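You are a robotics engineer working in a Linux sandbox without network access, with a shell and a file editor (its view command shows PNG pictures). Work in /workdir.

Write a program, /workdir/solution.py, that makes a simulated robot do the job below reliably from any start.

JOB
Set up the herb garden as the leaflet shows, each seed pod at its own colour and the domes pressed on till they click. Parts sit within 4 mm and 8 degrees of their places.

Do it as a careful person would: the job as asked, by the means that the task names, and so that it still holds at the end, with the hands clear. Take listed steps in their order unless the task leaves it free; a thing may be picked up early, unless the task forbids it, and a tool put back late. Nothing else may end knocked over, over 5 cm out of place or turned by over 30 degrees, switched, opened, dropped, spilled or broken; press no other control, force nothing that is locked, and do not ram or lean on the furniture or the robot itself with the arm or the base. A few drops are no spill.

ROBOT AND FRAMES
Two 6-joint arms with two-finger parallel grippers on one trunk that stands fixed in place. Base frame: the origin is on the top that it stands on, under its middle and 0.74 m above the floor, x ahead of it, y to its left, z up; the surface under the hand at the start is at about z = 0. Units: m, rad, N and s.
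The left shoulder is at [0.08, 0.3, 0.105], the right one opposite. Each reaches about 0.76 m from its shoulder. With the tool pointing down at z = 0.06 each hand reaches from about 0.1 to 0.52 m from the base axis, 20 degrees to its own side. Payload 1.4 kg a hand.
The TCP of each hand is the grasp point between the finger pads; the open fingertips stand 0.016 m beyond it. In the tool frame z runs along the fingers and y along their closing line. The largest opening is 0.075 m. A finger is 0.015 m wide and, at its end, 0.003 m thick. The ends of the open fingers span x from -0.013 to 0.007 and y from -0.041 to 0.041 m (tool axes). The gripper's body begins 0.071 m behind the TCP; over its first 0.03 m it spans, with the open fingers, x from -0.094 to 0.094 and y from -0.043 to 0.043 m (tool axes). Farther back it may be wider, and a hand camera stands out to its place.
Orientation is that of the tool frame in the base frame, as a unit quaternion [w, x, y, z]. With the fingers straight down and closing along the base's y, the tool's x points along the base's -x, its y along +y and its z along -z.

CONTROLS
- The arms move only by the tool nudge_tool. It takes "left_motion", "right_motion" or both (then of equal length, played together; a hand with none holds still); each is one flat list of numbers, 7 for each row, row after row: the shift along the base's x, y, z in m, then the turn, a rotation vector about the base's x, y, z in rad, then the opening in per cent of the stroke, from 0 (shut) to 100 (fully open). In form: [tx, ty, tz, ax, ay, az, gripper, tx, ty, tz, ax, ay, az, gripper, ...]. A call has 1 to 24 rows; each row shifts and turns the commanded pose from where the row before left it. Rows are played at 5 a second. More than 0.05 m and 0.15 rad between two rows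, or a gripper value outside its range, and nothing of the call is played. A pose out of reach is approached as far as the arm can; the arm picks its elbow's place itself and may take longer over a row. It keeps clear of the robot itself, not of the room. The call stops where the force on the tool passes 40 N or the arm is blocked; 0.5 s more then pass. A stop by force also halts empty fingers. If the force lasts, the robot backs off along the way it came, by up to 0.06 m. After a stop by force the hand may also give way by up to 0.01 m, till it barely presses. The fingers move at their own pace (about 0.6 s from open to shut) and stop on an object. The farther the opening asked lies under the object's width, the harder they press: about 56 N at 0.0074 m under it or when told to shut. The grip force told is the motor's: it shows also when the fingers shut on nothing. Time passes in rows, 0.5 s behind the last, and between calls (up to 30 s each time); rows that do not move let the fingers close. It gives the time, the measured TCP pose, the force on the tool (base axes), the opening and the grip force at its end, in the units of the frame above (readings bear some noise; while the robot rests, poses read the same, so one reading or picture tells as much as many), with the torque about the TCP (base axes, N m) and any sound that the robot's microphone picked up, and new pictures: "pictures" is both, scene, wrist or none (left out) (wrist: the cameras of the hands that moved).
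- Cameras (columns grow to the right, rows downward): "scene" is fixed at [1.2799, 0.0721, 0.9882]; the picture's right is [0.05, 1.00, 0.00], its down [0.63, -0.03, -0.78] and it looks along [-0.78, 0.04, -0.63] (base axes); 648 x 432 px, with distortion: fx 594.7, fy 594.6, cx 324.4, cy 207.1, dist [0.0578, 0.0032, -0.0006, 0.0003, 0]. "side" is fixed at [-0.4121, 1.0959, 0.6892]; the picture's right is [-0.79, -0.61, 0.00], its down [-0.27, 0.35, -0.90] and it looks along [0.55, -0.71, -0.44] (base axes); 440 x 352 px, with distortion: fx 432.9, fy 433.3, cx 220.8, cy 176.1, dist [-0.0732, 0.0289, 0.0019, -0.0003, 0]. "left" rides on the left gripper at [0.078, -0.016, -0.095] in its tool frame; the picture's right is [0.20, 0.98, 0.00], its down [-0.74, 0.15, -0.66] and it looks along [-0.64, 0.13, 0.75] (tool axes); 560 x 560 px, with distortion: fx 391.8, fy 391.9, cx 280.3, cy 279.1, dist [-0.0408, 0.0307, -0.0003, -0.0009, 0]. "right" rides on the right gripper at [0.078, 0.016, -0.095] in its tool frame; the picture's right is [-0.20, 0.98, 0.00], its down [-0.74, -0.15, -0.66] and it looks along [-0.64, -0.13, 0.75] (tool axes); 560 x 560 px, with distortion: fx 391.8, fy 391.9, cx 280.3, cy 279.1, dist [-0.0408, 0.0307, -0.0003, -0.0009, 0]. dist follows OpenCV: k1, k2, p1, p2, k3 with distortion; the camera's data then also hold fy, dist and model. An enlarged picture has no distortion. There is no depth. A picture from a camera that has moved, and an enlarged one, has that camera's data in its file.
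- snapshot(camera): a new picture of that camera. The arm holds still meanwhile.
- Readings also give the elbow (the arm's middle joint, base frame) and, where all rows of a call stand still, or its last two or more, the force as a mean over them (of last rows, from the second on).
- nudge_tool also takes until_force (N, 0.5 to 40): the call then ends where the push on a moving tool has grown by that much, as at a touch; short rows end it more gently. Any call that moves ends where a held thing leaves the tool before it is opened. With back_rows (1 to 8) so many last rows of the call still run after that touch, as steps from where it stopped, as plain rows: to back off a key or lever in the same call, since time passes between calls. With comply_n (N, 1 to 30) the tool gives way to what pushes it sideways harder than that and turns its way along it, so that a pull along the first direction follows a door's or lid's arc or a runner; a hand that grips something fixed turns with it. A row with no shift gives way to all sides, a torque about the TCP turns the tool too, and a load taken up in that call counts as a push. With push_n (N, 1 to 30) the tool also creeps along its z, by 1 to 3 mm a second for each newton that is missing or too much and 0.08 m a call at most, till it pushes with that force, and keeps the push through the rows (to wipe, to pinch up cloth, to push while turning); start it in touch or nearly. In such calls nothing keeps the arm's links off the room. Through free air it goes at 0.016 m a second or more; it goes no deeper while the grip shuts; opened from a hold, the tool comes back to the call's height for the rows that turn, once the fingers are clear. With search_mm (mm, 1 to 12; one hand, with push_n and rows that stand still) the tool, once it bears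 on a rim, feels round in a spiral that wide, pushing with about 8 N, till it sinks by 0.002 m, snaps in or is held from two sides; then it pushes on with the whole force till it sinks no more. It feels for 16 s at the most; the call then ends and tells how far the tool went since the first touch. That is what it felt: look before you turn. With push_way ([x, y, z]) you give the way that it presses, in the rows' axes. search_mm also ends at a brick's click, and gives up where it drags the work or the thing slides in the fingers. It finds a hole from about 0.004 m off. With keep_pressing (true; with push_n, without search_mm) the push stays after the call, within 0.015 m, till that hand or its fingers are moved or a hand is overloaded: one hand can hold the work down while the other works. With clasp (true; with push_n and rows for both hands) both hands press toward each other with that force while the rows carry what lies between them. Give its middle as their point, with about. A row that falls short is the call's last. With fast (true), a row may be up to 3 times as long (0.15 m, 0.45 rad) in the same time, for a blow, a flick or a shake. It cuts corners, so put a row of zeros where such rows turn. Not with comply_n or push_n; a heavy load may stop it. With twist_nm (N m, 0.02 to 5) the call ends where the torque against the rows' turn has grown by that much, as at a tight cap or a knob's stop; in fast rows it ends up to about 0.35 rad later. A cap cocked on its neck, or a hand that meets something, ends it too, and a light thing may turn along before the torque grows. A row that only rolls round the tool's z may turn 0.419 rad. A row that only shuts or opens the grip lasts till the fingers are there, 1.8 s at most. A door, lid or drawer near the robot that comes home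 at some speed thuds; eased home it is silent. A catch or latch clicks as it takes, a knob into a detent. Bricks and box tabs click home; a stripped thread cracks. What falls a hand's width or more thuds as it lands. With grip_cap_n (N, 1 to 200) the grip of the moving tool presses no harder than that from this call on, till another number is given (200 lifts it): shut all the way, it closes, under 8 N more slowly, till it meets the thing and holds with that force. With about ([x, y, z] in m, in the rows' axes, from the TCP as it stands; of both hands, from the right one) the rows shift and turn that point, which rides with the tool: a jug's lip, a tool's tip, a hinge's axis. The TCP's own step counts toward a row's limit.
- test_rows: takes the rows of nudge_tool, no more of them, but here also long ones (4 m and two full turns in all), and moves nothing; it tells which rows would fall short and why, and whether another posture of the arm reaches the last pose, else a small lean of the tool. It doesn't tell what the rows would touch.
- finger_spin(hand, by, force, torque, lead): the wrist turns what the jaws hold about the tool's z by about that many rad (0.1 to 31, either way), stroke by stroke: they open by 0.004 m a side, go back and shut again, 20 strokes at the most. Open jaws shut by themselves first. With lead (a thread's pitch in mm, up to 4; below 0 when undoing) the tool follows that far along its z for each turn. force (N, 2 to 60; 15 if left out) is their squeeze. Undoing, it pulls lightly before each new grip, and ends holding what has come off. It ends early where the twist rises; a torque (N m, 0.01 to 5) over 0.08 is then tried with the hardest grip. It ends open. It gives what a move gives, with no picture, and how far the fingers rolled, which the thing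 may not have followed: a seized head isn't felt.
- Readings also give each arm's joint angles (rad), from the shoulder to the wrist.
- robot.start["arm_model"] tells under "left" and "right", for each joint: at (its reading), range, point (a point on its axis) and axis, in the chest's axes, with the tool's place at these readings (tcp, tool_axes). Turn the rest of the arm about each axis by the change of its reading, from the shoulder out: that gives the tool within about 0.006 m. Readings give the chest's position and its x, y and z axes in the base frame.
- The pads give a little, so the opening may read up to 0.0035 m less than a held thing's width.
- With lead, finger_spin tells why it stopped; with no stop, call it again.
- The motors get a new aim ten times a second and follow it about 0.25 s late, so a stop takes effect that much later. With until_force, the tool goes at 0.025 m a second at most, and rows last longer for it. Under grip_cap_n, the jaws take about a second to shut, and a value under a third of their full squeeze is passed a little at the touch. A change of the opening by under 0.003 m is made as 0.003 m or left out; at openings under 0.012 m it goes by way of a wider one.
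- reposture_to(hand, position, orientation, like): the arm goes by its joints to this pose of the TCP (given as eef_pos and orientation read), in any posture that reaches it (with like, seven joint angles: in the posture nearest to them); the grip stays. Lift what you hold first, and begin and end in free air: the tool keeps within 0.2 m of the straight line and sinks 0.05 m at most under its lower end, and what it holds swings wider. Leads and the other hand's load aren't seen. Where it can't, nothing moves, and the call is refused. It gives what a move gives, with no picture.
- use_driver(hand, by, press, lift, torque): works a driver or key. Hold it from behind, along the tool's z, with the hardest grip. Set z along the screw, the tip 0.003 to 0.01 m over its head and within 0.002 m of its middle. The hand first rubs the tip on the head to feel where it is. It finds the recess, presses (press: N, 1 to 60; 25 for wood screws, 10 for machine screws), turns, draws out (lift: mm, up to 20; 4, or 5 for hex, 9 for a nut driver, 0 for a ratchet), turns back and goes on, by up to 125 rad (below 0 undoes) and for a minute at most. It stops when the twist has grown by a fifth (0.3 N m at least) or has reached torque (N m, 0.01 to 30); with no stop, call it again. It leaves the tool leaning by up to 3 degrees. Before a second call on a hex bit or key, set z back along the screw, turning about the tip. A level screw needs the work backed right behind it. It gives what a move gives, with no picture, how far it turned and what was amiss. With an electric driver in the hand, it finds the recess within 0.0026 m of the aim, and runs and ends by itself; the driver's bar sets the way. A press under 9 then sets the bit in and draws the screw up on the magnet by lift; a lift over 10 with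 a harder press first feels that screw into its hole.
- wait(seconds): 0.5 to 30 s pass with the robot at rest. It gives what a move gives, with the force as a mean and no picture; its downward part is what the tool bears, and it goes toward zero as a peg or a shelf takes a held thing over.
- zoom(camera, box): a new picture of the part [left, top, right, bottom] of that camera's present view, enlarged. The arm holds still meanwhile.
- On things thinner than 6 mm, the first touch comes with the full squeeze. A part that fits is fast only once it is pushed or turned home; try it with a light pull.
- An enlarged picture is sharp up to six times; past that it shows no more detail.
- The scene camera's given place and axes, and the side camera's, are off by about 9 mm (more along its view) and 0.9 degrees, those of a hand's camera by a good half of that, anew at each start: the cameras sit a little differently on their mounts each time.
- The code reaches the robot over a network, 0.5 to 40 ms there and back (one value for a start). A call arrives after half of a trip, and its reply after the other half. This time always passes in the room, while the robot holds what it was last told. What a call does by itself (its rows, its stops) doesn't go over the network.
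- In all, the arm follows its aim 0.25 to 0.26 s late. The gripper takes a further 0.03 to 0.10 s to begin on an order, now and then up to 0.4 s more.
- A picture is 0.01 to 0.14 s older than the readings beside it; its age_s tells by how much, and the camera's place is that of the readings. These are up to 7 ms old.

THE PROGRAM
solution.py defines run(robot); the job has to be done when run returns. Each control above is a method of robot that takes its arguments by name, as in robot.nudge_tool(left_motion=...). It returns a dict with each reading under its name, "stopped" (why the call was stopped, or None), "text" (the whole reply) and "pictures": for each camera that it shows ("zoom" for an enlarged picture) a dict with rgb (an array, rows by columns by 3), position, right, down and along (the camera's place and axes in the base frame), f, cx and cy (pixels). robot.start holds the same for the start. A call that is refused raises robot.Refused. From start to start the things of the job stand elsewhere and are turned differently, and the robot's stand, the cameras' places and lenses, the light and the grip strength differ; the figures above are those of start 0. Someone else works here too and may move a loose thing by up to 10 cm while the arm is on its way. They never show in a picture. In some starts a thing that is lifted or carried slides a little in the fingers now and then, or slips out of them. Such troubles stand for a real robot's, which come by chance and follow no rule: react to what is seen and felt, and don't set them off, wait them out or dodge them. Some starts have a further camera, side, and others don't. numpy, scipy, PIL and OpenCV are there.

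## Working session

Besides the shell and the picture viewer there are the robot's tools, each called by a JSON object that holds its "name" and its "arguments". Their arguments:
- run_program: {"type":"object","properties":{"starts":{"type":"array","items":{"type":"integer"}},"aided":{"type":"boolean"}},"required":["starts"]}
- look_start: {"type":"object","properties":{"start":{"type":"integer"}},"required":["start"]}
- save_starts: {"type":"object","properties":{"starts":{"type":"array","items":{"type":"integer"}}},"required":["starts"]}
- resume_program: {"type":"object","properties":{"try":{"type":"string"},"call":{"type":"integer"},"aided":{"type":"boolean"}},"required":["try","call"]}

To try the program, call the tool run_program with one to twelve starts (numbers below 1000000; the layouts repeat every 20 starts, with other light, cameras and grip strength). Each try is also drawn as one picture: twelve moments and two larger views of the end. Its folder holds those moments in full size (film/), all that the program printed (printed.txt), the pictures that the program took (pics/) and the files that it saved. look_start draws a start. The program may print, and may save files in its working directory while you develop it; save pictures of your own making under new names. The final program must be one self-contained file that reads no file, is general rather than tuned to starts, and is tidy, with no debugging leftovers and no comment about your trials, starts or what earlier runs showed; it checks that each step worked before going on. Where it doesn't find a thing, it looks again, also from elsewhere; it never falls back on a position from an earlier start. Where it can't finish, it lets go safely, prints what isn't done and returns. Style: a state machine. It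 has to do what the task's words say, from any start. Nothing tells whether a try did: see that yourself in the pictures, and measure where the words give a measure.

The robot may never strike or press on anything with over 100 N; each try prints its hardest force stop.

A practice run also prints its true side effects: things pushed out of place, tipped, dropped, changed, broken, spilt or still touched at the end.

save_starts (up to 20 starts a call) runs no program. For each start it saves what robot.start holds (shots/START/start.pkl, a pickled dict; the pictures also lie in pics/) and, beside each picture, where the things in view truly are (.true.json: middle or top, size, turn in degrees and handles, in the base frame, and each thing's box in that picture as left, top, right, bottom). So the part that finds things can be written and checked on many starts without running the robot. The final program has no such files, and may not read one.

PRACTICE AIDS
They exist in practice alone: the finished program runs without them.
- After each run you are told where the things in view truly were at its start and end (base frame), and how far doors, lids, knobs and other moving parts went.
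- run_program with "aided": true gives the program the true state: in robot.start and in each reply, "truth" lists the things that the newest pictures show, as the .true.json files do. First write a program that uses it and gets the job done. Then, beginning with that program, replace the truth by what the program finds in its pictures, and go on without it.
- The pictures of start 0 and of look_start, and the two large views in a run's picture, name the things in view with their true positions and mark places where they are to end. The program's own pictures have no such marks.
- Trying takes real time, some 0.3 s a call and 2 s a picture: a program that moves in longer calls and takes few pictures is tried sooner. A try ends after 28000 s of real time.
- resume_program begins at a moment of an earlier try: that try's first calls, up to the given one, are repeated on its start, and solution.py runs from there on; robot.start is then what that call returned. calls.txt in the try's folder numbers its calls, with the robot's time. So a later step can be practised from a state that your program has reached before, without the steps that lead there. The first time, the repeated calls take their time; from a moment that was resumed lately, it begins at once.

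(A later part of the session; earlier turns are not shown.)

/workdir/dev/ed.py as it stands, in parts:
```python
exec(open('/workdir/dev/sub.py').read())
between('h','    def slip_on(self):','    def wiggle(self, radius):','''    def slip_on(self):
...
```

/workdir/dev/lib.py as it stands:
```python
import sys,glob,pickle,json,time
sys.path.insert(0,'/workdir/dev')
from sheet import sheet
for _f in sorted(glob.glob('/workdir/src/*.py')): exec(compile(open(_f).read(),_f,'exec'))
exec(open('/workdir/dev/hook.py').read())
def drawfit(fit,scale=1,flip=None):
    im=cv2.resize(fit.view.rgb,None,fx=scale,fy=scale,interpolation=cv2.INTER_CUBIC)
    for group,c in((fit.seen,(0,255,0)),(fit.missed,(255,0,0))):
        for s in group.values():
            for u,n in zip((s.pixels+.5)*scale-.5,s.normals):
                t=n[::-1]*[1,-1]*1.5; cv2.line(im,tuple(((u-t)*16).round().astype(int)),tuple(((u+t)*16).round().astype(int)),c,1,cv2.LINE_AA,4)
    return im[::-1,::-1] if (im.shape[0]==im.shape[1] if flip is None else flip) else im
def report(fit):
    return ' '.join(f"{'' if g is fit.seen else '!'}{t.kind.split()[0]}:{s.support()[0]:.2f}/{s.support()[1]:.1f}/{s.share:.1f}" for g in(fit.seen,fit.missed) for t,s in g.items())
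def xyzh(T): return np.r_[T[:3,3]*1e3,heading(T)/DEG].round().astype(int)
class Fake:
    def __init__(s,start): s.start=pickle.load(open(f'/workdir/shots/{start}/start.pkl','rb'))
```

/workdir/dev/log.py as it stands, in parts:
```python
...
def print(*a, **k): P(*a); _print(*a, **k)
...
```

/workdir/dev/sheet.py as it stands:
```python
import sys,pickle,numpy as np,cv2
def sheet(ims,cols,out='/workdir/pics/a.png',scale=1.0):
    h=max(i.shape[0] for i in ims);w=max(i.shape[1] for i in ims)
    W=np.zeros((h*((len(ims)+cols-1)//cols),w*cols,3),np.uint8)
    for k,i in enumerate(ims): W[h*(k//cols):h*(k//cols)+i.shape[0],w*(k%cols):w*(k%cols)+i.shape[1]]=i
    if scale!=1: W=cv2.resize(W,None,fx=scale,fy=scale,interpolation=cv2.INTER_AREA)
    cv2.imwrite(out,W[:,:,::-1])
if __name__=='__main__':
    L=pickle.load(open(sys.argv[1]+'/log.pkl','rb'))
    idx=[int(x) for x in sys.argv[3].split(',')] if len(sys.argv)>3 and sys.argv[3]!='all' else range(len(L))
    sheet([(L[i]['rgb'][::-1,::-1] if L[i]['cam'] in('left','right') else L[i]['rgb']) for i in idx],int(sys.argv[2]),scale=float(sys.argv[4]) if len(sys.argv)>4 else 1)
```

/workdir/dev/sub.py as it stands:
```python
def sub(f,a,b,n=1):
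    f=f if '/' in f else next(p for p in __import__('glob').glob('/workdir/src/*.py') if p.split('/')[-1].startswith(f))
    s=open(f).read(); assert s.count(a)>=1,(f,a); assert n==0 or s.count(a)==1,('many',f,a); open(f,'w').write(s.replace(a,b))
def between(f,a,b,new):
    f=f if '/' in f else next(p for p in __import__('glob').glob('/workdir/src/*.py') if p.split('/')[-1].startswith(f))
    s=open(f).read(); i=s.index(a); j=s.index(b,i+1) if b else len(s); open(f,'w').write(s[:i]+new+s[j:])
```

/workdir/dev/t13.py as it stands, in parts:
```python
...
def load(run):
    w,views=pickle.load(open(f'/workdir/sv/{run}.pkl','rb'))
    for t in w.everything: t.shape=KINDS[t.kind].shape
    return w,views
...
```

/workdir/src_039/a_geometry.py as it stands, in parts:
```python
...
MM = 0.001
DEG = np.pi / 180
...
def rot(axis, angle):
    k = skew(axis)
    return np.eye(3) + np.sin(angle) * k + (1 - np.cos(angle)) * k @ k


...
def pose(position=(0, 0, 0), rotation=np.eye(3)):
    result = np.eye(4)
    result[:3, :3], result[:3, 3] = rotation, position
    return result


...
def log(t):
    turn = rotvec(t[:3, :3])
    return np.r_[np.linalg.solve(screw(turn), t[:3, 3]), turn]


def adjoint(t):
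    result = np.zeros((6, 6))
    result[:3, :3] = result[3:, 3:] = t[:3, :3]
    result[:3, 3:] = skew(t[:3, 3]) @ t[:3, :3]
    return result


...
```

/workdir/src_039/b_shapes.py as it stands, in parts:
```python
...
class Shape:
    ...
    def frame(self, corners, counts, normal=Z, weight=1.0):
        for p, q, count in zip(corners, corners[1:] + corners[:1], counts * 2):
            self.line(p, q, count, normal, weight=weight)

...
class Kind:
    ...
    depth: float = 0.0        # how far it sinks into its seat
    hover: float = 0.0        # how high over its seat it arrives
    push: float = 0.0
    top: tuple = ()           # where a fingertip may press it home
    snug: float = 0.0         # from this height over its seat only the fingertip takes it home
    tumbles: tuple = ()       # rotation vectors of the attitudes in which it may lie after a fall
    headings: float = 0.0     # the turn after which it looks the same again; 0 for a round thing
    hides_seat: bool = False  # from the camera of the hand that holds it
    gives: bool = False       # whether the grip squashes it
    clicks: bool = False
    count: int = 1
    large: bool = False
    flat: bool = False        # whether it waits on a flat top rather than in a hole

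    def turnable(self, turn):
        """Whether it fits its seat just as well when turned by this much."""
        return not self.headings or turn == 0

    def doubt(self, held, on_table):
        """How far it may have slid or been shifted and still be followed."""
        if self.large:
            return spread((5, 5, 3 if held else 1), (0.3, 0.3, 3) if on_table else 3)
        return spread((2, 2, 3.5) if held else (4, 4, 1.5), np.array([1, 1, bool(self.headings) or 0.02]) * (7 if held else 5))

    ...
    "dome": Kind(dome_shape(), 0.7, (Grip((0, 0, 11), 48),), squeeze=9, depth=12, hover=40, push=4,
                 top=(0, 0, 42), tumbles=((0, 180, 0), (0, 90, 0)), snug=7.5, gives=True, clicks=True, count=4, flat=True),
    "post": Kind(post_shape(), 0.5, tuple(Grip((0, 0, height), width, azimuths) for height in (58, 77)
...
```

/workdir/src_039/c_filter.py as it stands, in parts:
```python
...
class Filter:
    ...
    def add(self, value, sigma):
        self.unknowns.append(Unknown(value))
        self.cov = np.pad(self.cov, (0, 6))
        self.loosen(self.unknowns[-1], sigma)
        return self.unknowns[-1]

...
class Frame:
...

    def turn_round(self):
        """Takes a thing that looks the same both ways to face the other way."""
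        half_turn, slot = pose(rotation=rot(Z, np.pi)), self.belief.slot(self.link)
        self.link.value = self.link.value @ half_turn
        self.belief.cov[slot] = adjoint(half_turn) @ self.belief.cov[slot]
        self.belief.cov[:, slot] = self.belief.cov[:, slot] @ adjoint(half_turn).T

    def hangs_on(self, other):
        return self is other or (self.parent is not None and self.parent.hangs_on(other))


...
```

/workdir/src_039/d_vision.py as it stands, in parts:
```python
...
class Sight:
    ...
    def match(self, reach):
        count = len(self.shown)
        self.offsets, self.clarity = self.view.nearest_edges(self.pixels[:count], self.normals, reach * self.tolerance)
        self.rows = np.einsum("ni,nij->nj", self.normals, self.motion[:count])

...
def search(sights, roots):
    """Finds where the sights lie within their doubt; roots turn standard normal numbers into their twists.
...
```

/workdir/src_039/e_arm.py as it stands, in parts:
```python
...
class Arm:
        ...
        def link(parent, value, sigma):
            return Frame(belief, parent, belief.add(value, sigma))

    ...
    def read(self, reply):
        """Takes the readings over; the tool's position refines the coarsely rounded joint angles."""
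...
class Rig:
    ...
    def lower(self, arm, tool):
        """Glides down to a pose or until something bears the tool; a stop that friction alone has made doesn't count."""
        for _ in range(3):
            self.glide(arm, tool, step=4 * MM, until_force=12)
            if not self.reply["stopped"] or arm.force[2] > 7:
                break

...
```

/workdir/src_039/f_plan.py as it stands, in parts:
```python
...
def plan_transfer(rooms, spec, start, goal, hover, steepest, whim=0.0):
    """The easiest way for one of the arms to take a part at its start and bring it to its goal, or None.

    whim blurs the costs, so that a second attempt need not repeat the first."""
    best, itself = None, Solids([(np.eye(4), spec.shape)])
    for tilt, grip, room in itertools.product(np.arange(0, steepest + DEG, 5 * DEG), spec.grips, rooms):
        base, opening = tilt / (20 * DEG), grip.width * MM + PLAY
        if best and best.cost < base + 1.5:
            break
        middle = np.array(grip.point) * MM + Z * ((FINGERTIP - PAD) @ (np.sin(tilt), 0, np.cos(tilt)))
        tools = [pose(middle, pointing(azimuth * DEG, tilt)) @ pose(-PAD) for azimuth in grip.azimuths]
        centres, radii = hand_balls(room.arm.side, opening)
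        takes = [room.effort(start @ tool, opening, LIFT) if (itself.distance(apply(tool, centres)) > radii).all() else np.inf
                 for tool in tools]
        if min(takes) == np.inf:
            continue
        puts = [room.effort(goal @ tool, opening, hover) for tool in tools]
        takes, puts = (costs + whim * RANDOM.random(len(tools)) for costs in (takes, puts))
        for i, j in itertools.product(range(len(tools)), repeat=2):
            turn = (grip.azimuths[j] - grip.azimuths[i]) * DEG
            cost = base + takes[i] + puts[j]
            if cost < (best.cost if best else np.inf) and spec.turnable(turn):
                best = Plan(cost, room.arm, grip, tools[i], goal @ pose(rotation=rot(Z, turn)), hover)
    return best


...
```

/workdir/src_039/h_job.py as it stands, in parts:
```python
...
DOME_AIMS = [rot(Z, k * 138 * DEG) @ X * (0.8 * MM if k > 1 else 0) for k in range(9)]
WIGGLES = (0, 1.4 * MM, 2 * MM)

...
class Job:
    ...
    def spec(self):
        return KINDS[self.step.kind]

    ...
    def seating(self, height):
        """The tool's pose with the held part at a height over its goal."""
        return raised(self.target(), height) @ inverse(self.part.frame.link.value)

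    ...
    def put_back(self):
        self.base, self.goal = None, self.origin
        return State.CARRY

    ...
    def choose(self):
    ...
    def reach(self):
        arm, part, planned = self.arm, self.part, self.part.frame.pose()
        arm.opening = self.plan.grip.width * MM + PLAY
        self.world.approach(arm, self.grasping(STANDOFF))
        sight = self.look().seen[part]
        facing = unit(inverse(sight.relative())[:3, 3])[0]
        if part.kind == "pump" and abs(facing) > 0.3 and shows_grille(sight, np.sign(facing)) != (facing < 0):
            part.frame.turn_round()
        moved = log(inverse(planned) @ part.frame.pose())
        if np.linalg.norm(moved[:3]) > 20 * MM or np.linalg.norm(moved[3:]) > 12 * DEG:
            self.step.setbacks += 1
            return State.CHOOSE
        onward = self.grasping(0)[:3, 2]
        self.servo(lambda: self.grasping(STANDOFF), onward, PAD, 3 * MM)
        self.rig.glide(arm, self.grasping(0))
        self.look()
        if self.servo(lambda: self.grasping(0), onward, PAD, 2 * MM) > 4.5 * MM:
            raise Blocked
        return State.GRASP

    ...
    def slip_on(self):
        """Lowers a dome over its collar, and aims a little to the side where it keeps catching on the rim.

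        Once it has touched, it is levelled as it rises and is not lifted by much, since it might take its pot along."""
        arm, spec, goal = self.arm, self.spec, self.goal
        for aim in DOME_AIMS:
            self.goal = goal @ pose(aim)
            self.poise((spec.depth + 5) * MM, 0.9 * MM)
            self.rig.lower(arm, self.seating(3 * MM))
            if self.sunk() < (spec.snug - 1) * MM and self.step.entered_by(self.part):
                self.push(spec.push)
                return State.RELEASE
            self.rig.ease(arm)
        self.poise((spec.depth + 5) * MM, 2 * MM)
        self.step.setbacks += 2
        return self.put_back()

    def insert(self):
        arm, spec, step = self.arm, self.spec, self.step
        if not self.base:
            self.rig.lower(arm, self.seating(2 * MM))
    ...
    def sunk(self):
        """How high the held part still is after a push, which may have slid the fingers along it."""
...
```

```bash
cd /workdir && cat > dev/t15.py <<'EOF'
import glob,re,sys,numpy as np
rows=[]
for f in sorted(glob.glob('/workdir/runs/%s_*/log.txt'%sys.argv[1])):
    blocks=re.split(r'\n(?=CHOOSE)',open(f).read()); pots=[]; done=0; yaw={}
    for b in blocks:
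        m=re.search(r'plan (\w+) (?:STAGE )?cost \S+ tilt (\d+) az (-?\d+)>(-?\d+) \([^)]*\) from \[([^\]]*)\]\nREACH n=(\d+) t=\d+ (\w+)',b)
        if not m: continue
        take,put=int(m[3]),int(m[4])
        if m[7]=='pot' and 'CHECK' in b: pots.append(put-take)
        if m[7]!='dome': continue
        g=re.search(r'grip_c=(\d+).*? w (\S+) g (\d+)',b)
        if not g: continue
        key=round(float(m[5].split()[1])/62+.68); y0=yaw.get(key,0)
        part=re.split(r'\n(?:RELEASE|CARRY)',re.split(r'\n(?:SLIP_ON|INSERT)',b)[1])[0] if re.search('\n(SLIP_ON|INSERT)',b) else ''
        hs=[];flag=False
        for l in part.split('\n'):
            if 'until_=12' in l: flag=True
            s=re.search(r'seat \[(.*)\]',l)
            if s and flag: hs.append(float(s[1].split()[2])); flag=False
        ok='snap' in b
        if len(pots)>done: rows.append((f.split('/')[-2][4:],int(m[6]),m[1][0],int(m[2]),take,put,(take-y0)%30,float(g[2]),int(g[3]),y0+put-take-pots[done],(y0+put-take-pots[done])%30,' '.join('%.0f'%h for h in hs),'OK' if ok else '-'))
        done+=ok
rows.sort(key=lambda r:r[int(sys.argv[2])])
for r in rows: print('%s %d %s tilt%d %d>%d takemod %d w %.1f g %d rel %d mod %d | %s %s'%r)
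EOF
python dev/t15.py '03[19]' 10
```

```text
start101 503 l tilt14 -75>-44 takemod 15 w 45.2 g 11 rel 0 mod 0 | 8 8 8 6 OK
start112 379 l tilt5 -75>-5 takemod 15 w 45.3 g 10 rel 0 mod 0 | 9 8 10 8 OK
start114 585 l tilt10 -60>-62 takemod 0 w 47.5 g 6 rel -30 mod 0 | 5 OK
start116 376 l tilt5 -75>-3 takemod 15 w 45.4 g 9 rel 0 mod 0 | 9 9 9 8 OK
start161 527 l tilt10 -76>-45 takemod 14 w 45.1 g 10 rel 30 mod 0 | 10 10 6 13 12 3 OK
start163 494 r tilt15 -61>56 takemod 29 w 46.7 g 10 rel 60 mod 0 | 3 OK
start167 599 l tilt10 -90>-44 takemod 0 w 47.2 g 7 rel 30 mod 0 | 6 4 OK
start167 653 l tilt15 -76>-45 takemod 14 w 45.8 g 6 rel 0 mod 0 | 6 OK
start167 697 r tilt20 -61>60 takemod 29 w 47.2 g 8 rel 60 mod 0 | 11 7 8 8 12 12 12 2 OK
start169 478 l tilt10 -60>-25 takemod 0 w 47.6 g 6 rel 30 mod 0 | 1 OK
start169 517 l tilt10 -60>-40 takemod 0 w 46.8 g 12 rel 0 mod 0 | 11 8 3 OK
start169 567 l tilt15 -60>-40 takemod 0 w 46.8 g 9 rel 0 mod 0 | 9 10 7 10 10 4 OK
start169 671 r tilt15 15>65 takemod 15 w 45.6 g 9 rel 0 mod 0 | 4 OK
start172 415 l tilt5 -75>-5 takemod 15 w 45.3 g 11 rel 0 mod 0 | 10 10 7 4 OK
start172 716 r tilt15 60>54 takemod 0 w 46.9 g 11 rel -60 mod 0 | 5 OK
start178 368 l tilt5 -75>-7 takemod 15 w 45.2 g 10 rel 0 mod 0 | 11 10 10 10 10 10 3 OK
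start178 740 r tilt21 -75>38 takemod 15 w 45.6 g 8 rel 60 mod 0 | 12 4 OK
start108 542 l tilt19 -75>-55 takemod 15 w 45.8 g 9 rel 1 mod 1 | 8 2 OK
start114 413 l tilt5 -75>-2 takemod 15 w 45.8 g 8 rel 1 mod 1 | 9 8 10 10 -
start114 633 l tilt15 -61>-47 takemod 29 w 47.7 g 5 rel 1 mod 1 | 3 OK
start116 539 l tilt14 -76>-48 takemod 14 w 45.4 g 9 rel 1 mod 1 | 10 8 10 4 OK
start161 604 l tilt10 -60>-59 takemod 0 w 46.9 g 7 rel -29 mod 1 | 9 9 9 11 11 7 9 10 8 -
start161 858 l tilt10 -76>-45 takemod 14 w 45.1 g 11 rel 1 mod 1 | 10 11 12 12 11 12 11 12 10 -
start161 1001 l tilt15 -76>-45 takemod 14 w 45.1 g 12 rel 1 mod 1 | 9 10 10 9 9 9 10 11 9 -
start161 1299 r tilt15 -31>60 takemod 29 w 46.5 g 10 rel 31 mod 1 | 13 13 13 13 13 14 4 OK
start167 444 l tilt5 -76>-15 takemod 14 w 45.6 g 9 rel 61 mod 1 | 3 OK
start178 501 l tilt15 -75>-51 takemod 15 w 45.2 g 11 rel 1 mod 1 | 9 9 9 9 9 9 9 9 3 OK
start161 732 l tilt10 -106>-44 takemod 14 w 45.8 g 9 rel 32 mod 2 | 9 11 9 10 9 10 11 10 11 -
start108 433 l tilt10 -60>19 takemod 0 w 47.3 g 7 rel 14 mod 14 | 2 OK
start161 410 l tilt5 -75>-30 takemod 15 w 45.5 g 9 rel 44 mod 14 | 10 11 11 10 10 10 10 12 11 -
start101 450 l tilt10 -60>-44 takemod 0 w 47.1 g 7 rel -15 mod 15 | 5 OK
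start104 544 l tilt19 -58>-45 takemod 2 w 47.4 g 7 rel -15 mod 15 | 1 OK
start104 593 r tilt19 -58>60 takemod 2 w 47.5 g 5 rel 75 mod 15 | 10 4 OK
start108 598 r tilt14 -75>49 takemod 15 w 46.0 g 8 rel 75 mod 15 | 3 OK
start112 493 l tilt14 -75>-50 takemod 15 w 45.3 g 10 rel 15 mod 15 | 6 OK
start116 494 l tilt10 -60>-48 takemod 0 w 46.9 g 9 rel -15 mod 15 | 8 OK
start161 1187 r tilt15 -45>60 takemod 15 w 45.1 g 11 rel 45 mod 15 | 11 13 13 13 13 13 14 12 13 -
start163 453 l tilt20 -76>-49 takemod 14 w 45.5 g 9 rel 15 mod 15 | 3 OK
start167 485 l tilt5 -76>-45 takemod 14 w 45.6 g 7 rel 15 mod 15 | 10 8 9 10 9 9 9 9 7 -
start169 361 l tilt5 -75>-25 takemod 15 w 45.2 g 10 rel 45 mod 15 | 9 9 10 12 11 9 11 11 7 -
start172 537 l tilt15 -75>-51 takemod 15 w 45.3 g 11 rel 15 mod 15 | 2 OK
start172 583 r tilt15 15>54 takemod 15 w 45.4 g 9 rel -15 mod 15 | 10 10 11 10 10 10 10 10 12 -
start178 459 l tilt10 -60>-52 takemod 0 w 46.9 g 8 rel -15 mod 15 | 3 OK
start178 619 r tilt20 -75>53 takemod 15 w 45.2 g 10 rel 75 mod 15 | 13 11 11 12 11 12 12 11 12 -
start104 456 l tilt10 -58>1 takemod 2 w 46.9 g 9 rel -14 mod 16 | 6 OK
start104 503 l tilt10 -58>-44 takemod 2 w 47.4 g 7 rel -14 mod 16 | 3 OK
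start112 451 l tilt10 -60>-50 takemod 0 w 47.5 g 5 rel -14 mod 16 | 2 OK
start112 538 r tilt15 15>55 takemod 15 w 45.6 g 7 rel -14 mod 16 | 10 10 8 11 -
start114 685 r tilt14 -76>58 takemod 14 w 45.8 g 8 rel 76 mod 16 | 11 5 OK
start116 624 r tilt19 -76>57 takemod 14 w 45.7 g 8 rel 76 mod 16 | 10 1 OK
start161 1135 l tilt16 -61>-45 takemod 29 w 47.3 g 6 rel -14 mod 16 | 7 5 OK
start163 372 l tilt10 -61>-18 takemod 29 w 47.3 g 7 rel 46 mod 16 | 6 OK
start163 410 l tilt10 -61>-48 takemod 29 w 46.7 g 11 rel -14 mod 16 | 3 OK
start172 489 l tilt10 -60>-50 takemod 0 w 46.7 g 12 rel -14 mod 16 | 4 OK
start114 538 l tilt12 -61>-32 takemod 29 w 45.6 g 11 rel -43 mod 17 | 4 OK
start161 961 l tilt10 -61>-44 takemod 29 w 46.5 g 10 rel -13 mod 17 | 2 OK
start101 397 l tilt5 -75>-15 takemod 15 w 45.6 g 10 rel 59 mod 29 | 2 OK
start101 581 r tilt14 -60>60 takemod 0 w 47.5 g 6 rel 59 mod 29 | 1 OK
start108 482 l tilt10 -75>-56 takemod 15 w 45.6 g 10 rel -1 mod 29 | 9 3 OK
```

```bash
cd /workdir && head -c 2600 dev/x11.py; for r in 036_start112 036_start147 036_start150 036_start155 037_start147 038_start147; do echo "== $r"; python - $r <<'EOF'
import sys,re
o=''
for l in open(f'/workdir/runs/{sys.argv[1]}/log.txt'):
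    if re.match('(INSERT|SLIP_ON).*dome',l): o+='\n  I'; on=True
    m=re.search(r'(until_|push_n|grip_c)=(\d+).*w (\S+) g (\d+)',l)
    if m and 44<float(m[3])+3<52: o+=f" [{m[1][0]}{m[2]}{'s' if 'search' in l else ''} w{m[3]} g{m[4]}{'*' if 'snap' in l else ''}]"; flag=True; continue
    s=re.search(r'dome.*seat \[(.*)\]',l)
    if s and o.endswith(']'): o+='%.0f'%float(s[1].split()[2])
print(o[:1300])
EOF
done
```

```text
def truth_note(job, tr, tag, **more):
    T = job.rig.robot.__dict__.get('truth') or []
    T = T['things'] if isinstance(T, dict) else T
    d, p = job.part.frame.pose(), job.base.frame.pose()
    def near(name, at):
        c = [t for t in T if t['name'] == name and np.linalg.norm(np.array(t['centre']) - at) < .03]
        return {k: c[0][k] for k in ('centre', 'yaw', 'tilt')} if c else None
    cd, cp = apply(d, 21 * MM * Z), apply(p, 29 * MM * Z)
    cam, rel = job.arm.camera.pose()[:3, 3], inverse(job.target()) @ d
    _print(json.dumps(dict(tag=tag, n=job.rig.robot.n, dome=job.steps.index(job.step), arm=job.arm.name, est=((cd - cp) * 1e3).round(2).tolist(), rim=((d - job.target())[:3, 3] * 1e3).round(2).tolist(), lean=round(lean(rel) / DEG, 1), up=d[:3, 2].round(4).tolist(),
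          td=near('pod dome', cd), tp=near('net pot', cp), view=((cd - cam) * 1e3).round().tolist(), F=job.arm.force.tolist(), w=job.arm.width, g=job.rig.reply[job.arm.name + '_grip_force'], **more)), file=tr)


_ms = World.measure_squash
def _m2(self, arm, thing, width, level):
    F = self.fit; rows = []
    def f(view, things):
        r = F(view, things); rows.append('%.0f:%.1f' % (r.support(thing) * 100, (thing.frame.pose()[2, 3] - level) * 1e3)); return r
    self.fit = f; _ms(self, arm, thing, width, level); del self.fit
    P('SQUASH %.2f' % ((3 - np.trace(thing.shape.strain)) * 48), *rows)
World.measure_squash = _m2


def extra(job):
    s = job.steps
    state = State.CHOOSE
    tr = open('trials.txt', 'w', buffering=1)
    for dome in s[12:16]:
        while not (state is State.SLIP_ON and job.step is dome):
            P(state.name, job.rig.robot.n); state = job.advance(state)
            if state is State.DONE: return True
        arm, rig, part, goal = job.arm, job.rig, job.part, job.goal
        try:
            for k in range(5):
                seek = k > 2
                job.goal = goal @ pose(rot(Z, RANDOM.uniform(0, 7)) @ X * 1.5 * MM * seek)
                if k: job.poise(17 * MM, 0.9 * MM)
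                if job.look(True).lacks(job.base): P('POT GONE?')
                truth_note(job, tr, 'poised', k=k, sq=round((3 - np.trace(part.shape.strain)) * 48, 1)); c = rig.clicks
                rig.lower(arm, job.seating(3 * MM)); job.goal = goal; h = job.sunk()
                truth_note(job, tr, 'lowered', k=k)
                if rig.clicks > c: dome.clicked = True; break
                if h > 7.5 * MM and seek:
                    rig.press(arm, 4, search_mm=3); h = job.sunk()
                    truth_note(job, tr, 'seek', k=k)
                    if rig== 036_start112
 [g8 w45.3 g11]41 [u12 w45.3 g11]9 [u12 w45.3 g11]9 [u12 w45.3 g11]10 [u12 w45.3 g11]9 [u12 w45.3 g11]9 [u12 w45.3 g11]9 [u12 w45.3 g11]10 [u12 w45.3 g11]7 [u12 w45.3 g11]9 [u12 w45.3 g11]9 [u12 w45.3 g11]8 [u12 w45.3 g11]8 [p4 w45.3 g11]2 [g8 w45.4 g9]41 [u12 w45.4 g9]9 [u12 w45.4 g10]15 [u12 w45.4 g9]9 [u12 w45.4 g9]9 [u12 w45.4 g10]8 [u12 w45.4 g10]11 [u12 w45.4 g10]11 [u12 w45.4 g9]10 [u12 w45.4 g10]10 [u12 w45.5 g10]10 [u12 w45.4 g10]9 [u12 w45.4 g9]8 [u12 w45.4 g9] [p4s w45.4 g10]2
== 036_start147
 [g8 w45.5 g8]40 [u12 w45.5 g9]9 [u12 w45.5 g8]9 [u12 w45.5 g8]8 [u12 w45.5 g8]12 [u12 w45.5 g9]9 [u12 w45.5 g8]9 [u12 w45.5 g9]9 [u12 w45.9 g9]9 [u12 w45.9 g9]14 [u12 w45.5 g8]8 [u12 w45.5 g8]9 [u12 w45.5 g8]9 [u12 w45.5 g9] [p4s w45.9 g10]7 [g8 w47.4 g8]8 [u12 w47.4 g7]10 [u12 w47.4 g7]5 [p4 w47.4 g7]2 [g8 w45.1 g10]40 [u12 w45.1 g10]9 [u12 w45.5 g10]12 [u12 w45.1 g10]7 [u12 w45.5 g9]12 [u12 w45.1 g10]9 [u12 w45.1 g9]10 [u12 w45.1 g10]8 [u12 w45.1 g10]10 [u12 w45.1 g10]8 [u12 w45.5 g9]12 [u12 w45.1 g9]4 [p4 w45.1 g10]2
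== 036_start150
 [g8 w45.4 g10]41 [u12 w45.4 g10]4 [u12 w45.4 g10]8 [u12 w45.4 g10]8 [u12 w45.4 g10]8 [u12 w45.4 g10]8 [u12 w45.4 g11]9 [u12 w45.4 g10]9 [u12 w45.4 g10]8 [u12 w45.4 g10]12 [u12 w45.4 g10]9 [u12 w45.4 g10]8 [p4 w45.4 g10]2 [g8 w45.4 g10]42 [u12 w45.4 g10]9 [u12 w45.4 g10]9 [u12 w45.4 g11]10 [u12 w45.4 g11]7 [u12 w45.4 g10]11 [u12 w45.4 g10]10 [u12 w45.4 g11]9 [u12 w45.4 g11]9 [u12 w45.4 g11]10 [u12 w45.4 g10]9 [u12 w45.4 g10]9 [u12 w45.4 g11]9 [u12 w45.4 g11] [p4s w45.4 g11]2
== 036_start155
 [g8 w45.5 g9]41 [u12 w45.8 g10]10 [u12 w45.8 g10]9 [u12 w45.8 g10]9 [u12 w45.8 g10]10 [u12 w45.8 g10]10 [u12 w45.8 g10]9 [u12 w45.8 g10]11 [u12 w45.8 g10]10 [u12 w45.8 g10]10 [u12 w45.8 g9]12 [u12 w45.8 g10]6 [u12 w45.8 g10]7 [u12 w45.8 g10] [p4s w45.8 g10]3 [g8 w45.5 g11]42 [u12 w45.5 g11]8 [u12 w45.5 g12]10 [u12 w45.5 g11]7 [u12 w46.1 g9]12 [u12 w46.1 g9]12 [u12 w46.1 g8]1 [u12 w46.1 g10]8 [u12 w46.1 g9]11 [u12 w45.8 g8]4 [u12 w45.8 g8]9 [u12 w45.8 g8]10 [u12 w45.8 g8]12 [u12 w45.8 g8] [p4s w46.4 g10]0 [g8 w45.5 g10]40 [u12 w45.5 g10]2 [p4 w45.5 g10]1
== 037_start147
 [g30 w43.7 g28]40 [p10 w43.7 g28]7 [p10 w43.7 g29]7 [p10 w43.7 g29]7 [p10 w43.7 g28]6 [p10 w43.7 g28]7 [p10 w43.7 g28]7 [u12 w43.7 g28]7 [p4 w43.7 g29]6 [g30 w44.8 g28]9 [u12 w44.8 g28]8 [u12 w44.8 g27]9 [u12 w44.8 g27] [p4s w44.8 g28]3 [g16 w45.1 g14]39 [p10 w45.1 g13]8 [p10 w45.1 g13]7 [p10 w45.1 g13]1 [u12 w45.1 g14]7 [p4 w45.1 g14]2 [g45 w42.9 g36] [g45 w42.9 g38] [g45 w44.0 g38] [g45 w44.0 g38] [g45 w44.0 g38]42 [p10 w44.0 g38]6 [p10 w44.0 g37]6 [p10 w44.0 g37]6 [p10 w44.0 g38]6 [u12 w44.0 g38] [p4 w44.0 g38]
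== 038_start147
 [g22 w44.4 g19]42 [u12 w44.8 g18]4 [u12 w44.4 g19]14 [u12 w44.4 g19]3 [u12 w44.8 g18]5 [u12 w44.4 g18]13 [p4s w44.8 g18]13 [u12 w44.8 g18]3 [p4 w44.8 g19]5 [g22 w45.9 g19]43 [u12 w45.9 g19]14 [u12 w45.9 g19]13 [u12 w45.9 g20]12 [u12 w45.9 g19]14 [p4s w45.9 g19]13 [u12 w45.9 g20]12 [p4s w45.9 g19]12 [u12 w45.9 g19]13 [u12 w45.9 g19]13 [u12 w45.9 g19] [p4s w45.9 g19]3 [g22 w44.4 g20]42 [u12 w44.4 g20]12 [u12 w44.4 g20]12 [u12 w44.4 g20]13 [u12 w44.4 g20]13 [p4s w44.4 g20]13 [u12 w44.4 g20]13 [p4s w44.4 g20]12 [u12 w44.4 g20]12 [u12 w44.4 g20]12 [u12 w44.4 g20] [p4s w44.4 g20]8 [g22 w44.4 g20]11 [u12 w44.4 g20]12 [u12 w44.4 g19]14 [u12 w44.4 g20] [p4s w44.4 g20]5 [g22 w44.4 g20]42 [u12 w44.4 g20]13 [u12 w44.4 g20]13 [u12 w44.4 g20]13 [u12 w44.4 g20]13 [p4s w44.4 g20]11 [u12 w44.4 g20]13 [p4s w44.4 g20]13 [u12 w44.4 g20]13 [u12 w44.4 g20]13 [u12 w44.4 g21] [p4s w44.4 g20]-2
```

```bash
cd /workdir && python - <<'EOF'
import glob,re,collections,numpy as np
D=collections.defaultdict(list)
for f in sorted(glob.glob('/workdir/runs/03[1459]_*/log.txt')):
    for b in re.split(r'\n(?=CHOOSE)',open(f).read()):
        m=re.search(r'plan (\w+) (?:STAGE )?cost \S+ tilt (\d+) az (-?\d+)>(-?\d+) \([^)]*\) from \[([^\]]*)\]\nREACH n=(\d+) t=\d+ (.*)',b)
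        g=re.search(r'grip_c=(\d+).*? w (\S+) g (\d+)',b)
        if m and g and m[7] in('pot','dome'): D[m[7],int(round(int(m[3])/15)*15)].append((float(g[2]),int(g[3])))
for k in sorted(D):
    a=np.array(D[k]); v=a[:,0]+.15*a[:,1]; print(k,len(a),'w0 %.2f +- %.2f'%(np.median(v),v.std()))
EOF
```

```text
('dome', -120) 1 w0 48.10 +- 0.00
('dome', -105) 3 w0 47.25 +- 0.17
('dome', -90) 1 w0 48.25 +- 0.00
('dome', -75) 46 w0 46.90 +- 0.16
('dome', -60) 46 w0 48.35 +- 0.23
('dome', -45) 4 w0 47.23 +- 0.49
('dome', -30) 3 w0 48.00 +- 0.50
('dome', 0) 2 w0 47.53 +- 0.57
('dome', 15) 7 w0 47.00 +- 0.30
('dome', 30) 2 w0 47.73 +- 0.17
('dome', 45) 3 w0 47.95 +- 0.43
('dome', 60) 1 w0 48.55 +- 0.00
('dome', 75) 1 w0 47.25 +- 0.00
('pot', -45) 48 w0 41.25 +- 0.86
('pot', 0) 18 w0 41.80 +- 0.14
('pot', 15) 5 w0 40.20 +- 0.29
('pot', 30) 11 w0 41.65 +- 0.17
('pot', 45) 13 w0 41.20 +- 1.20
```

```bash
cd /workdir && awk '/^REACH n=196/,/^CARRY/' runs/039_start167/log.txt | grep -v "head pan" | cut -c1-150 | head -30; awk '/^REACH n=196/,/^CARRY/' runs/039_start167/log.txt | grep grip_c | cut -c1-120
```

```text
REACH n=196 t=337 pot
@200 pot:70/7 hand [ 2.4 -0.1 40.5 -0.1 -0.3 0.2]
@202 pot:66/7 hand [ 0.1 1.1 -0.8 -0.2 -0.2 -0.3]
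GRASP n=202 t=348 pot
#204 grip_c=7 F [0 0 0] w 44.2 g 8 z 74.8
@205 pot:67/7 hand [-4.8 -0. -2.4 -0.6 1. -0.1]
RECOVER n=205 t=351 pot !! Blocked []
FIND n=208 t=357 pot
@212 green:91/6 purple:90/8 pink:90/8 gauge:82/6 pot:70/7 pot:65/7 tank:63/6 deck:76/5 dome:93/10 dome:91/10 dome:93/10 dome:88/10
CHOOSE n=212 t=371
plan left cost 2.9 tilt 24 az -46>-30 (0, 0, 48.5) from [ 380. -106. 3.]
REACH n=212 t=371 pot
@216 pot:75/7 hand [-1.9 -3.5 37.7 0.2 -0.7 0.5]
settle [0.3]
@218 pot:69/7 hand [-0.2 1.9 41.5 -0.4 -0. -0.1]
@220 pot:65/7 hand [-0.6 -1. -2. 0.1 -0.5 -0.3]
GRASP n=220 t=391 pot
#222 grip_c=7 F [-4 5 1] w 39.6 g 5 z 77.0
@223 pot:72/6 hand [ 0.8 0.2 -2.1 0.8 -0.6 -0.6]
@225 pot:77/8 hand [ 0.9 0.2 -2.3 1. -0.2 -0.7]
CARRY n=225 t=396 pot
#204 grip_c=7 F [0 0 0] w 44.2 g 8 z 74.8
#222 grip_c=7 F [-4 5 1] w 39.6 g 5 z 77.0
```

```bash
cd /workdir && cat > /tmp/ed3.py <<'EOF'
exec(open('/workdir/dev/sub.py').read())
sub('b','''    gives: bool = False ''','''    ridges: float = 0.0       # the turn between the ridges of its wall; held by them, it settles onto its seat more easily
    gives: bool = False ''')
sub('b','''    def doubt(self, held, on_table):''','''    def off_ridge(self, azimuth):
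        return bool(self.ridges and azimuth % self.ridges)

    def doubt(self, held, on_table):''')
sub('b','''snug=7.5, gives=True, clicks=True, count=4, flat=True),''','''snug=7.5, ridges=30, gives=True, clicks=True,
                 count=4, flat=True),''')
sub('f','''        takes, puts = (costs + whim''','''        takes = np.add(takes, [3 * spec.off_ridge(azimuth) for azimuth in grip.azimuths])
        takes, puts = (costs + whim''')
between('c','    def turn_round(self):','    def hangs_on(','''    def turn(self, angle):
        """Takes a thing that looks the same when turned about its axis to face another way."""
        turn, slot = pose(rotation=rot(Z, angle)), self.belief.slot(self.link)
        self.link.value = self.link.value @ turn
        self.belief.cov[slot] = adjoint(turn.T) @ self.belief.cov[slot]
        self.belief.cov[:, slot] = self.belief.cov[:, slot] @ adjoint(turn.T).T

''')
sub('h','part.frame.turn_round()','part.frame.turn(np.pi)')
sub('h','''            self.rig.lower(arm, self.seating(3 * MM))
            if self.sunk() < (spec.snug - 1)''','''            self.rig.lower(arm, self.seating(1 * MM))
            if self.sunk() < (spec.snug - 1)''')
sub('h','''        self.step.setbacks += 2
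        return self.put_back()
''','''        self.step.setbacks += 2
        if arm.width < BETWEEN_RIDGES:
            self.part.frame.turn(spec.ridges / 2 * DEG)
            self.origin = self.origin @ pose(rotation=rot(Z, spec.ridges / 2 * DEG))
        return self.put_back()
''')
sub('h','''WIGGLES =''','''BETWEEN_RIDGES = 46.2 * MM    # a narrower grip on a dome has missed its ridges
WIGGLES =''')
EOF
python /tmp/ed3.py && grep -n "self.plan.tool\|plan.tool" src/*.py
```

```text
src/h_job.py:130:        return backed(self.part.frame.pose() @ self.plan.tool, distance)
```

```bash
cd /workdir && cat > dev/t16.py <<'EOF'
exec(open('/workdir/dev/lib.py').read())
import re,__main__
class U(pickle.Unpickler):
    def find_class(s,m,n):
        if n in globals() and not m.startswith(('numpy','builtins','scipy')): return globals()[n]
        if n=='Spy2': return Spy
        return super().find_class(m,n)
for d in sorted(glob.glob('/workdir/runs/039_*'))[:int(sys.argv[1])]:
    out=[]
    for m in re.finditer(r'plan (\w+) cost (\S+) tilt (\d+) az (\S+) .*\nREACH n=(\d+) t=\d+ dome',open(d+'/log.txt').read()):
        job,state,n=U(open(f'{d}/j{int(m[5]):04d}_CHOOSE.pkl','rb')).load()
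        if job.step.kind=='dome' and job.step.part is None: continue
        job.choose(); a,b=job.part.frame.pose()@job.plan.tool,job.plan.goal@job.plan.tool
        out.append(f"{m[1][0]}{m[2]}/{m[3]}/{m[4]} => {job.arm.name[0]}{'' if job.base else 'STAGE'}{job.plan.cost:.1f}/{np.arccos(-a[2,2])/DEG:.0f}/{np.arctan2(-a[1,0],-a[0,0])/DEG:.0f}>{np.arctan2(-b[1,0],-b[0,0])/DEG:.0f}")
    print(d[-3:],' | '.join(out),flush=True)
EOF
python dev/t16.py 6 2>&1 | tail -12
```

```text
161 l2.1/5/-75>-30 => l2.1/5/-60>-30 | l2.3/10/-60>-59 => l2.3/10/-60>-59 | l2.6/15/-76>-45 => l2.7/15/-60>-45 | r3.3/15/-45>60 => r3.3/15/-30>60
163 l2.2/10/-61>-18 => l2.2/10/-61>-18 | l2.4/10/-61>-48 => l2.4/10/-61>-48 | l3.0/20/-76>-49 => l3.0/20/-61>-49 | r3.1/15/-61>56 => r3.1/15/-61>56
167 l1.9/5/-76>-15 => l2.0/5/-61>-15 | l2.1/5/-76>-45 => l2.2/5/-91>-45 | l2.6/15/-76>-45 => l2.6/15/-61>-45 | r3.4/20/-61>60 => r3.4/20/-61>60
169 l2.0/5/-75>-25 => l2.1/5/-60>-25 | l2.2/10/-60>-40 => l2.2/10/-60>-40 | l2.7/15/-60>-40 => l2.7/15/-60>-40 | r3.1/15/15>65 => r3.2/15/-0>65
172 l2.2/5/-75>-5 => l2.2/10/-60>-5 | l2.3/10/-60>-50 => l2.3/10/-60>-50 | l2.8/15/-75>-51 => l2.8/15/-60>-51 | r3.1/15/15>54 => r3.1/15/-0>54
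178 l2.1/5/-75>-7 => l2.1/10/-60>-7 | l2.3/10/-60>-52 => l2.3/10/-60>-52 | l2.8/15/-75>-51 => l2.9/15/-60>-51 | r3.3/20/-75>53 => r3.3/20/-60>53
```

```bash
cd /workdir; ls; ls src; wc -l src/*.py; cat mk.sh; ls runs | tail -5
```

```text
dev
mk.sh
pics
runs
shots
solution.py
src
src_031
src_034
src_035
src_039
start0
sv
t1.py
a_geometry.py
b_shapes.py
c_filter.py
d_vision.py
e_arm.py
f_plan.py
g_world.py
h_job.py
   165 src/a_geometry.py
   354 src/b_shapes.py
   172 src/c_filter.py
   388 src/d_vision.py
   284 src/e_arm.py
   166 src/f_plan.py
   330 src/g_world.py
   520 src/h_job.py
  2379 total
#!/bin/bash
# usage: mk.sh 'dict(...)' [extra.py]
cd /workdir
{ cat src/*.py dev/hook.py; sed "s|^_cfg = CFG|_cfg = $1|" dev/log.py; [ -n "$2" ] && cat $2; } > solution.py
python -c "import ast;ast.parse(open('solution.py').read())"
039_start163
039_start167
039_start169
039_start172
039_start178
```

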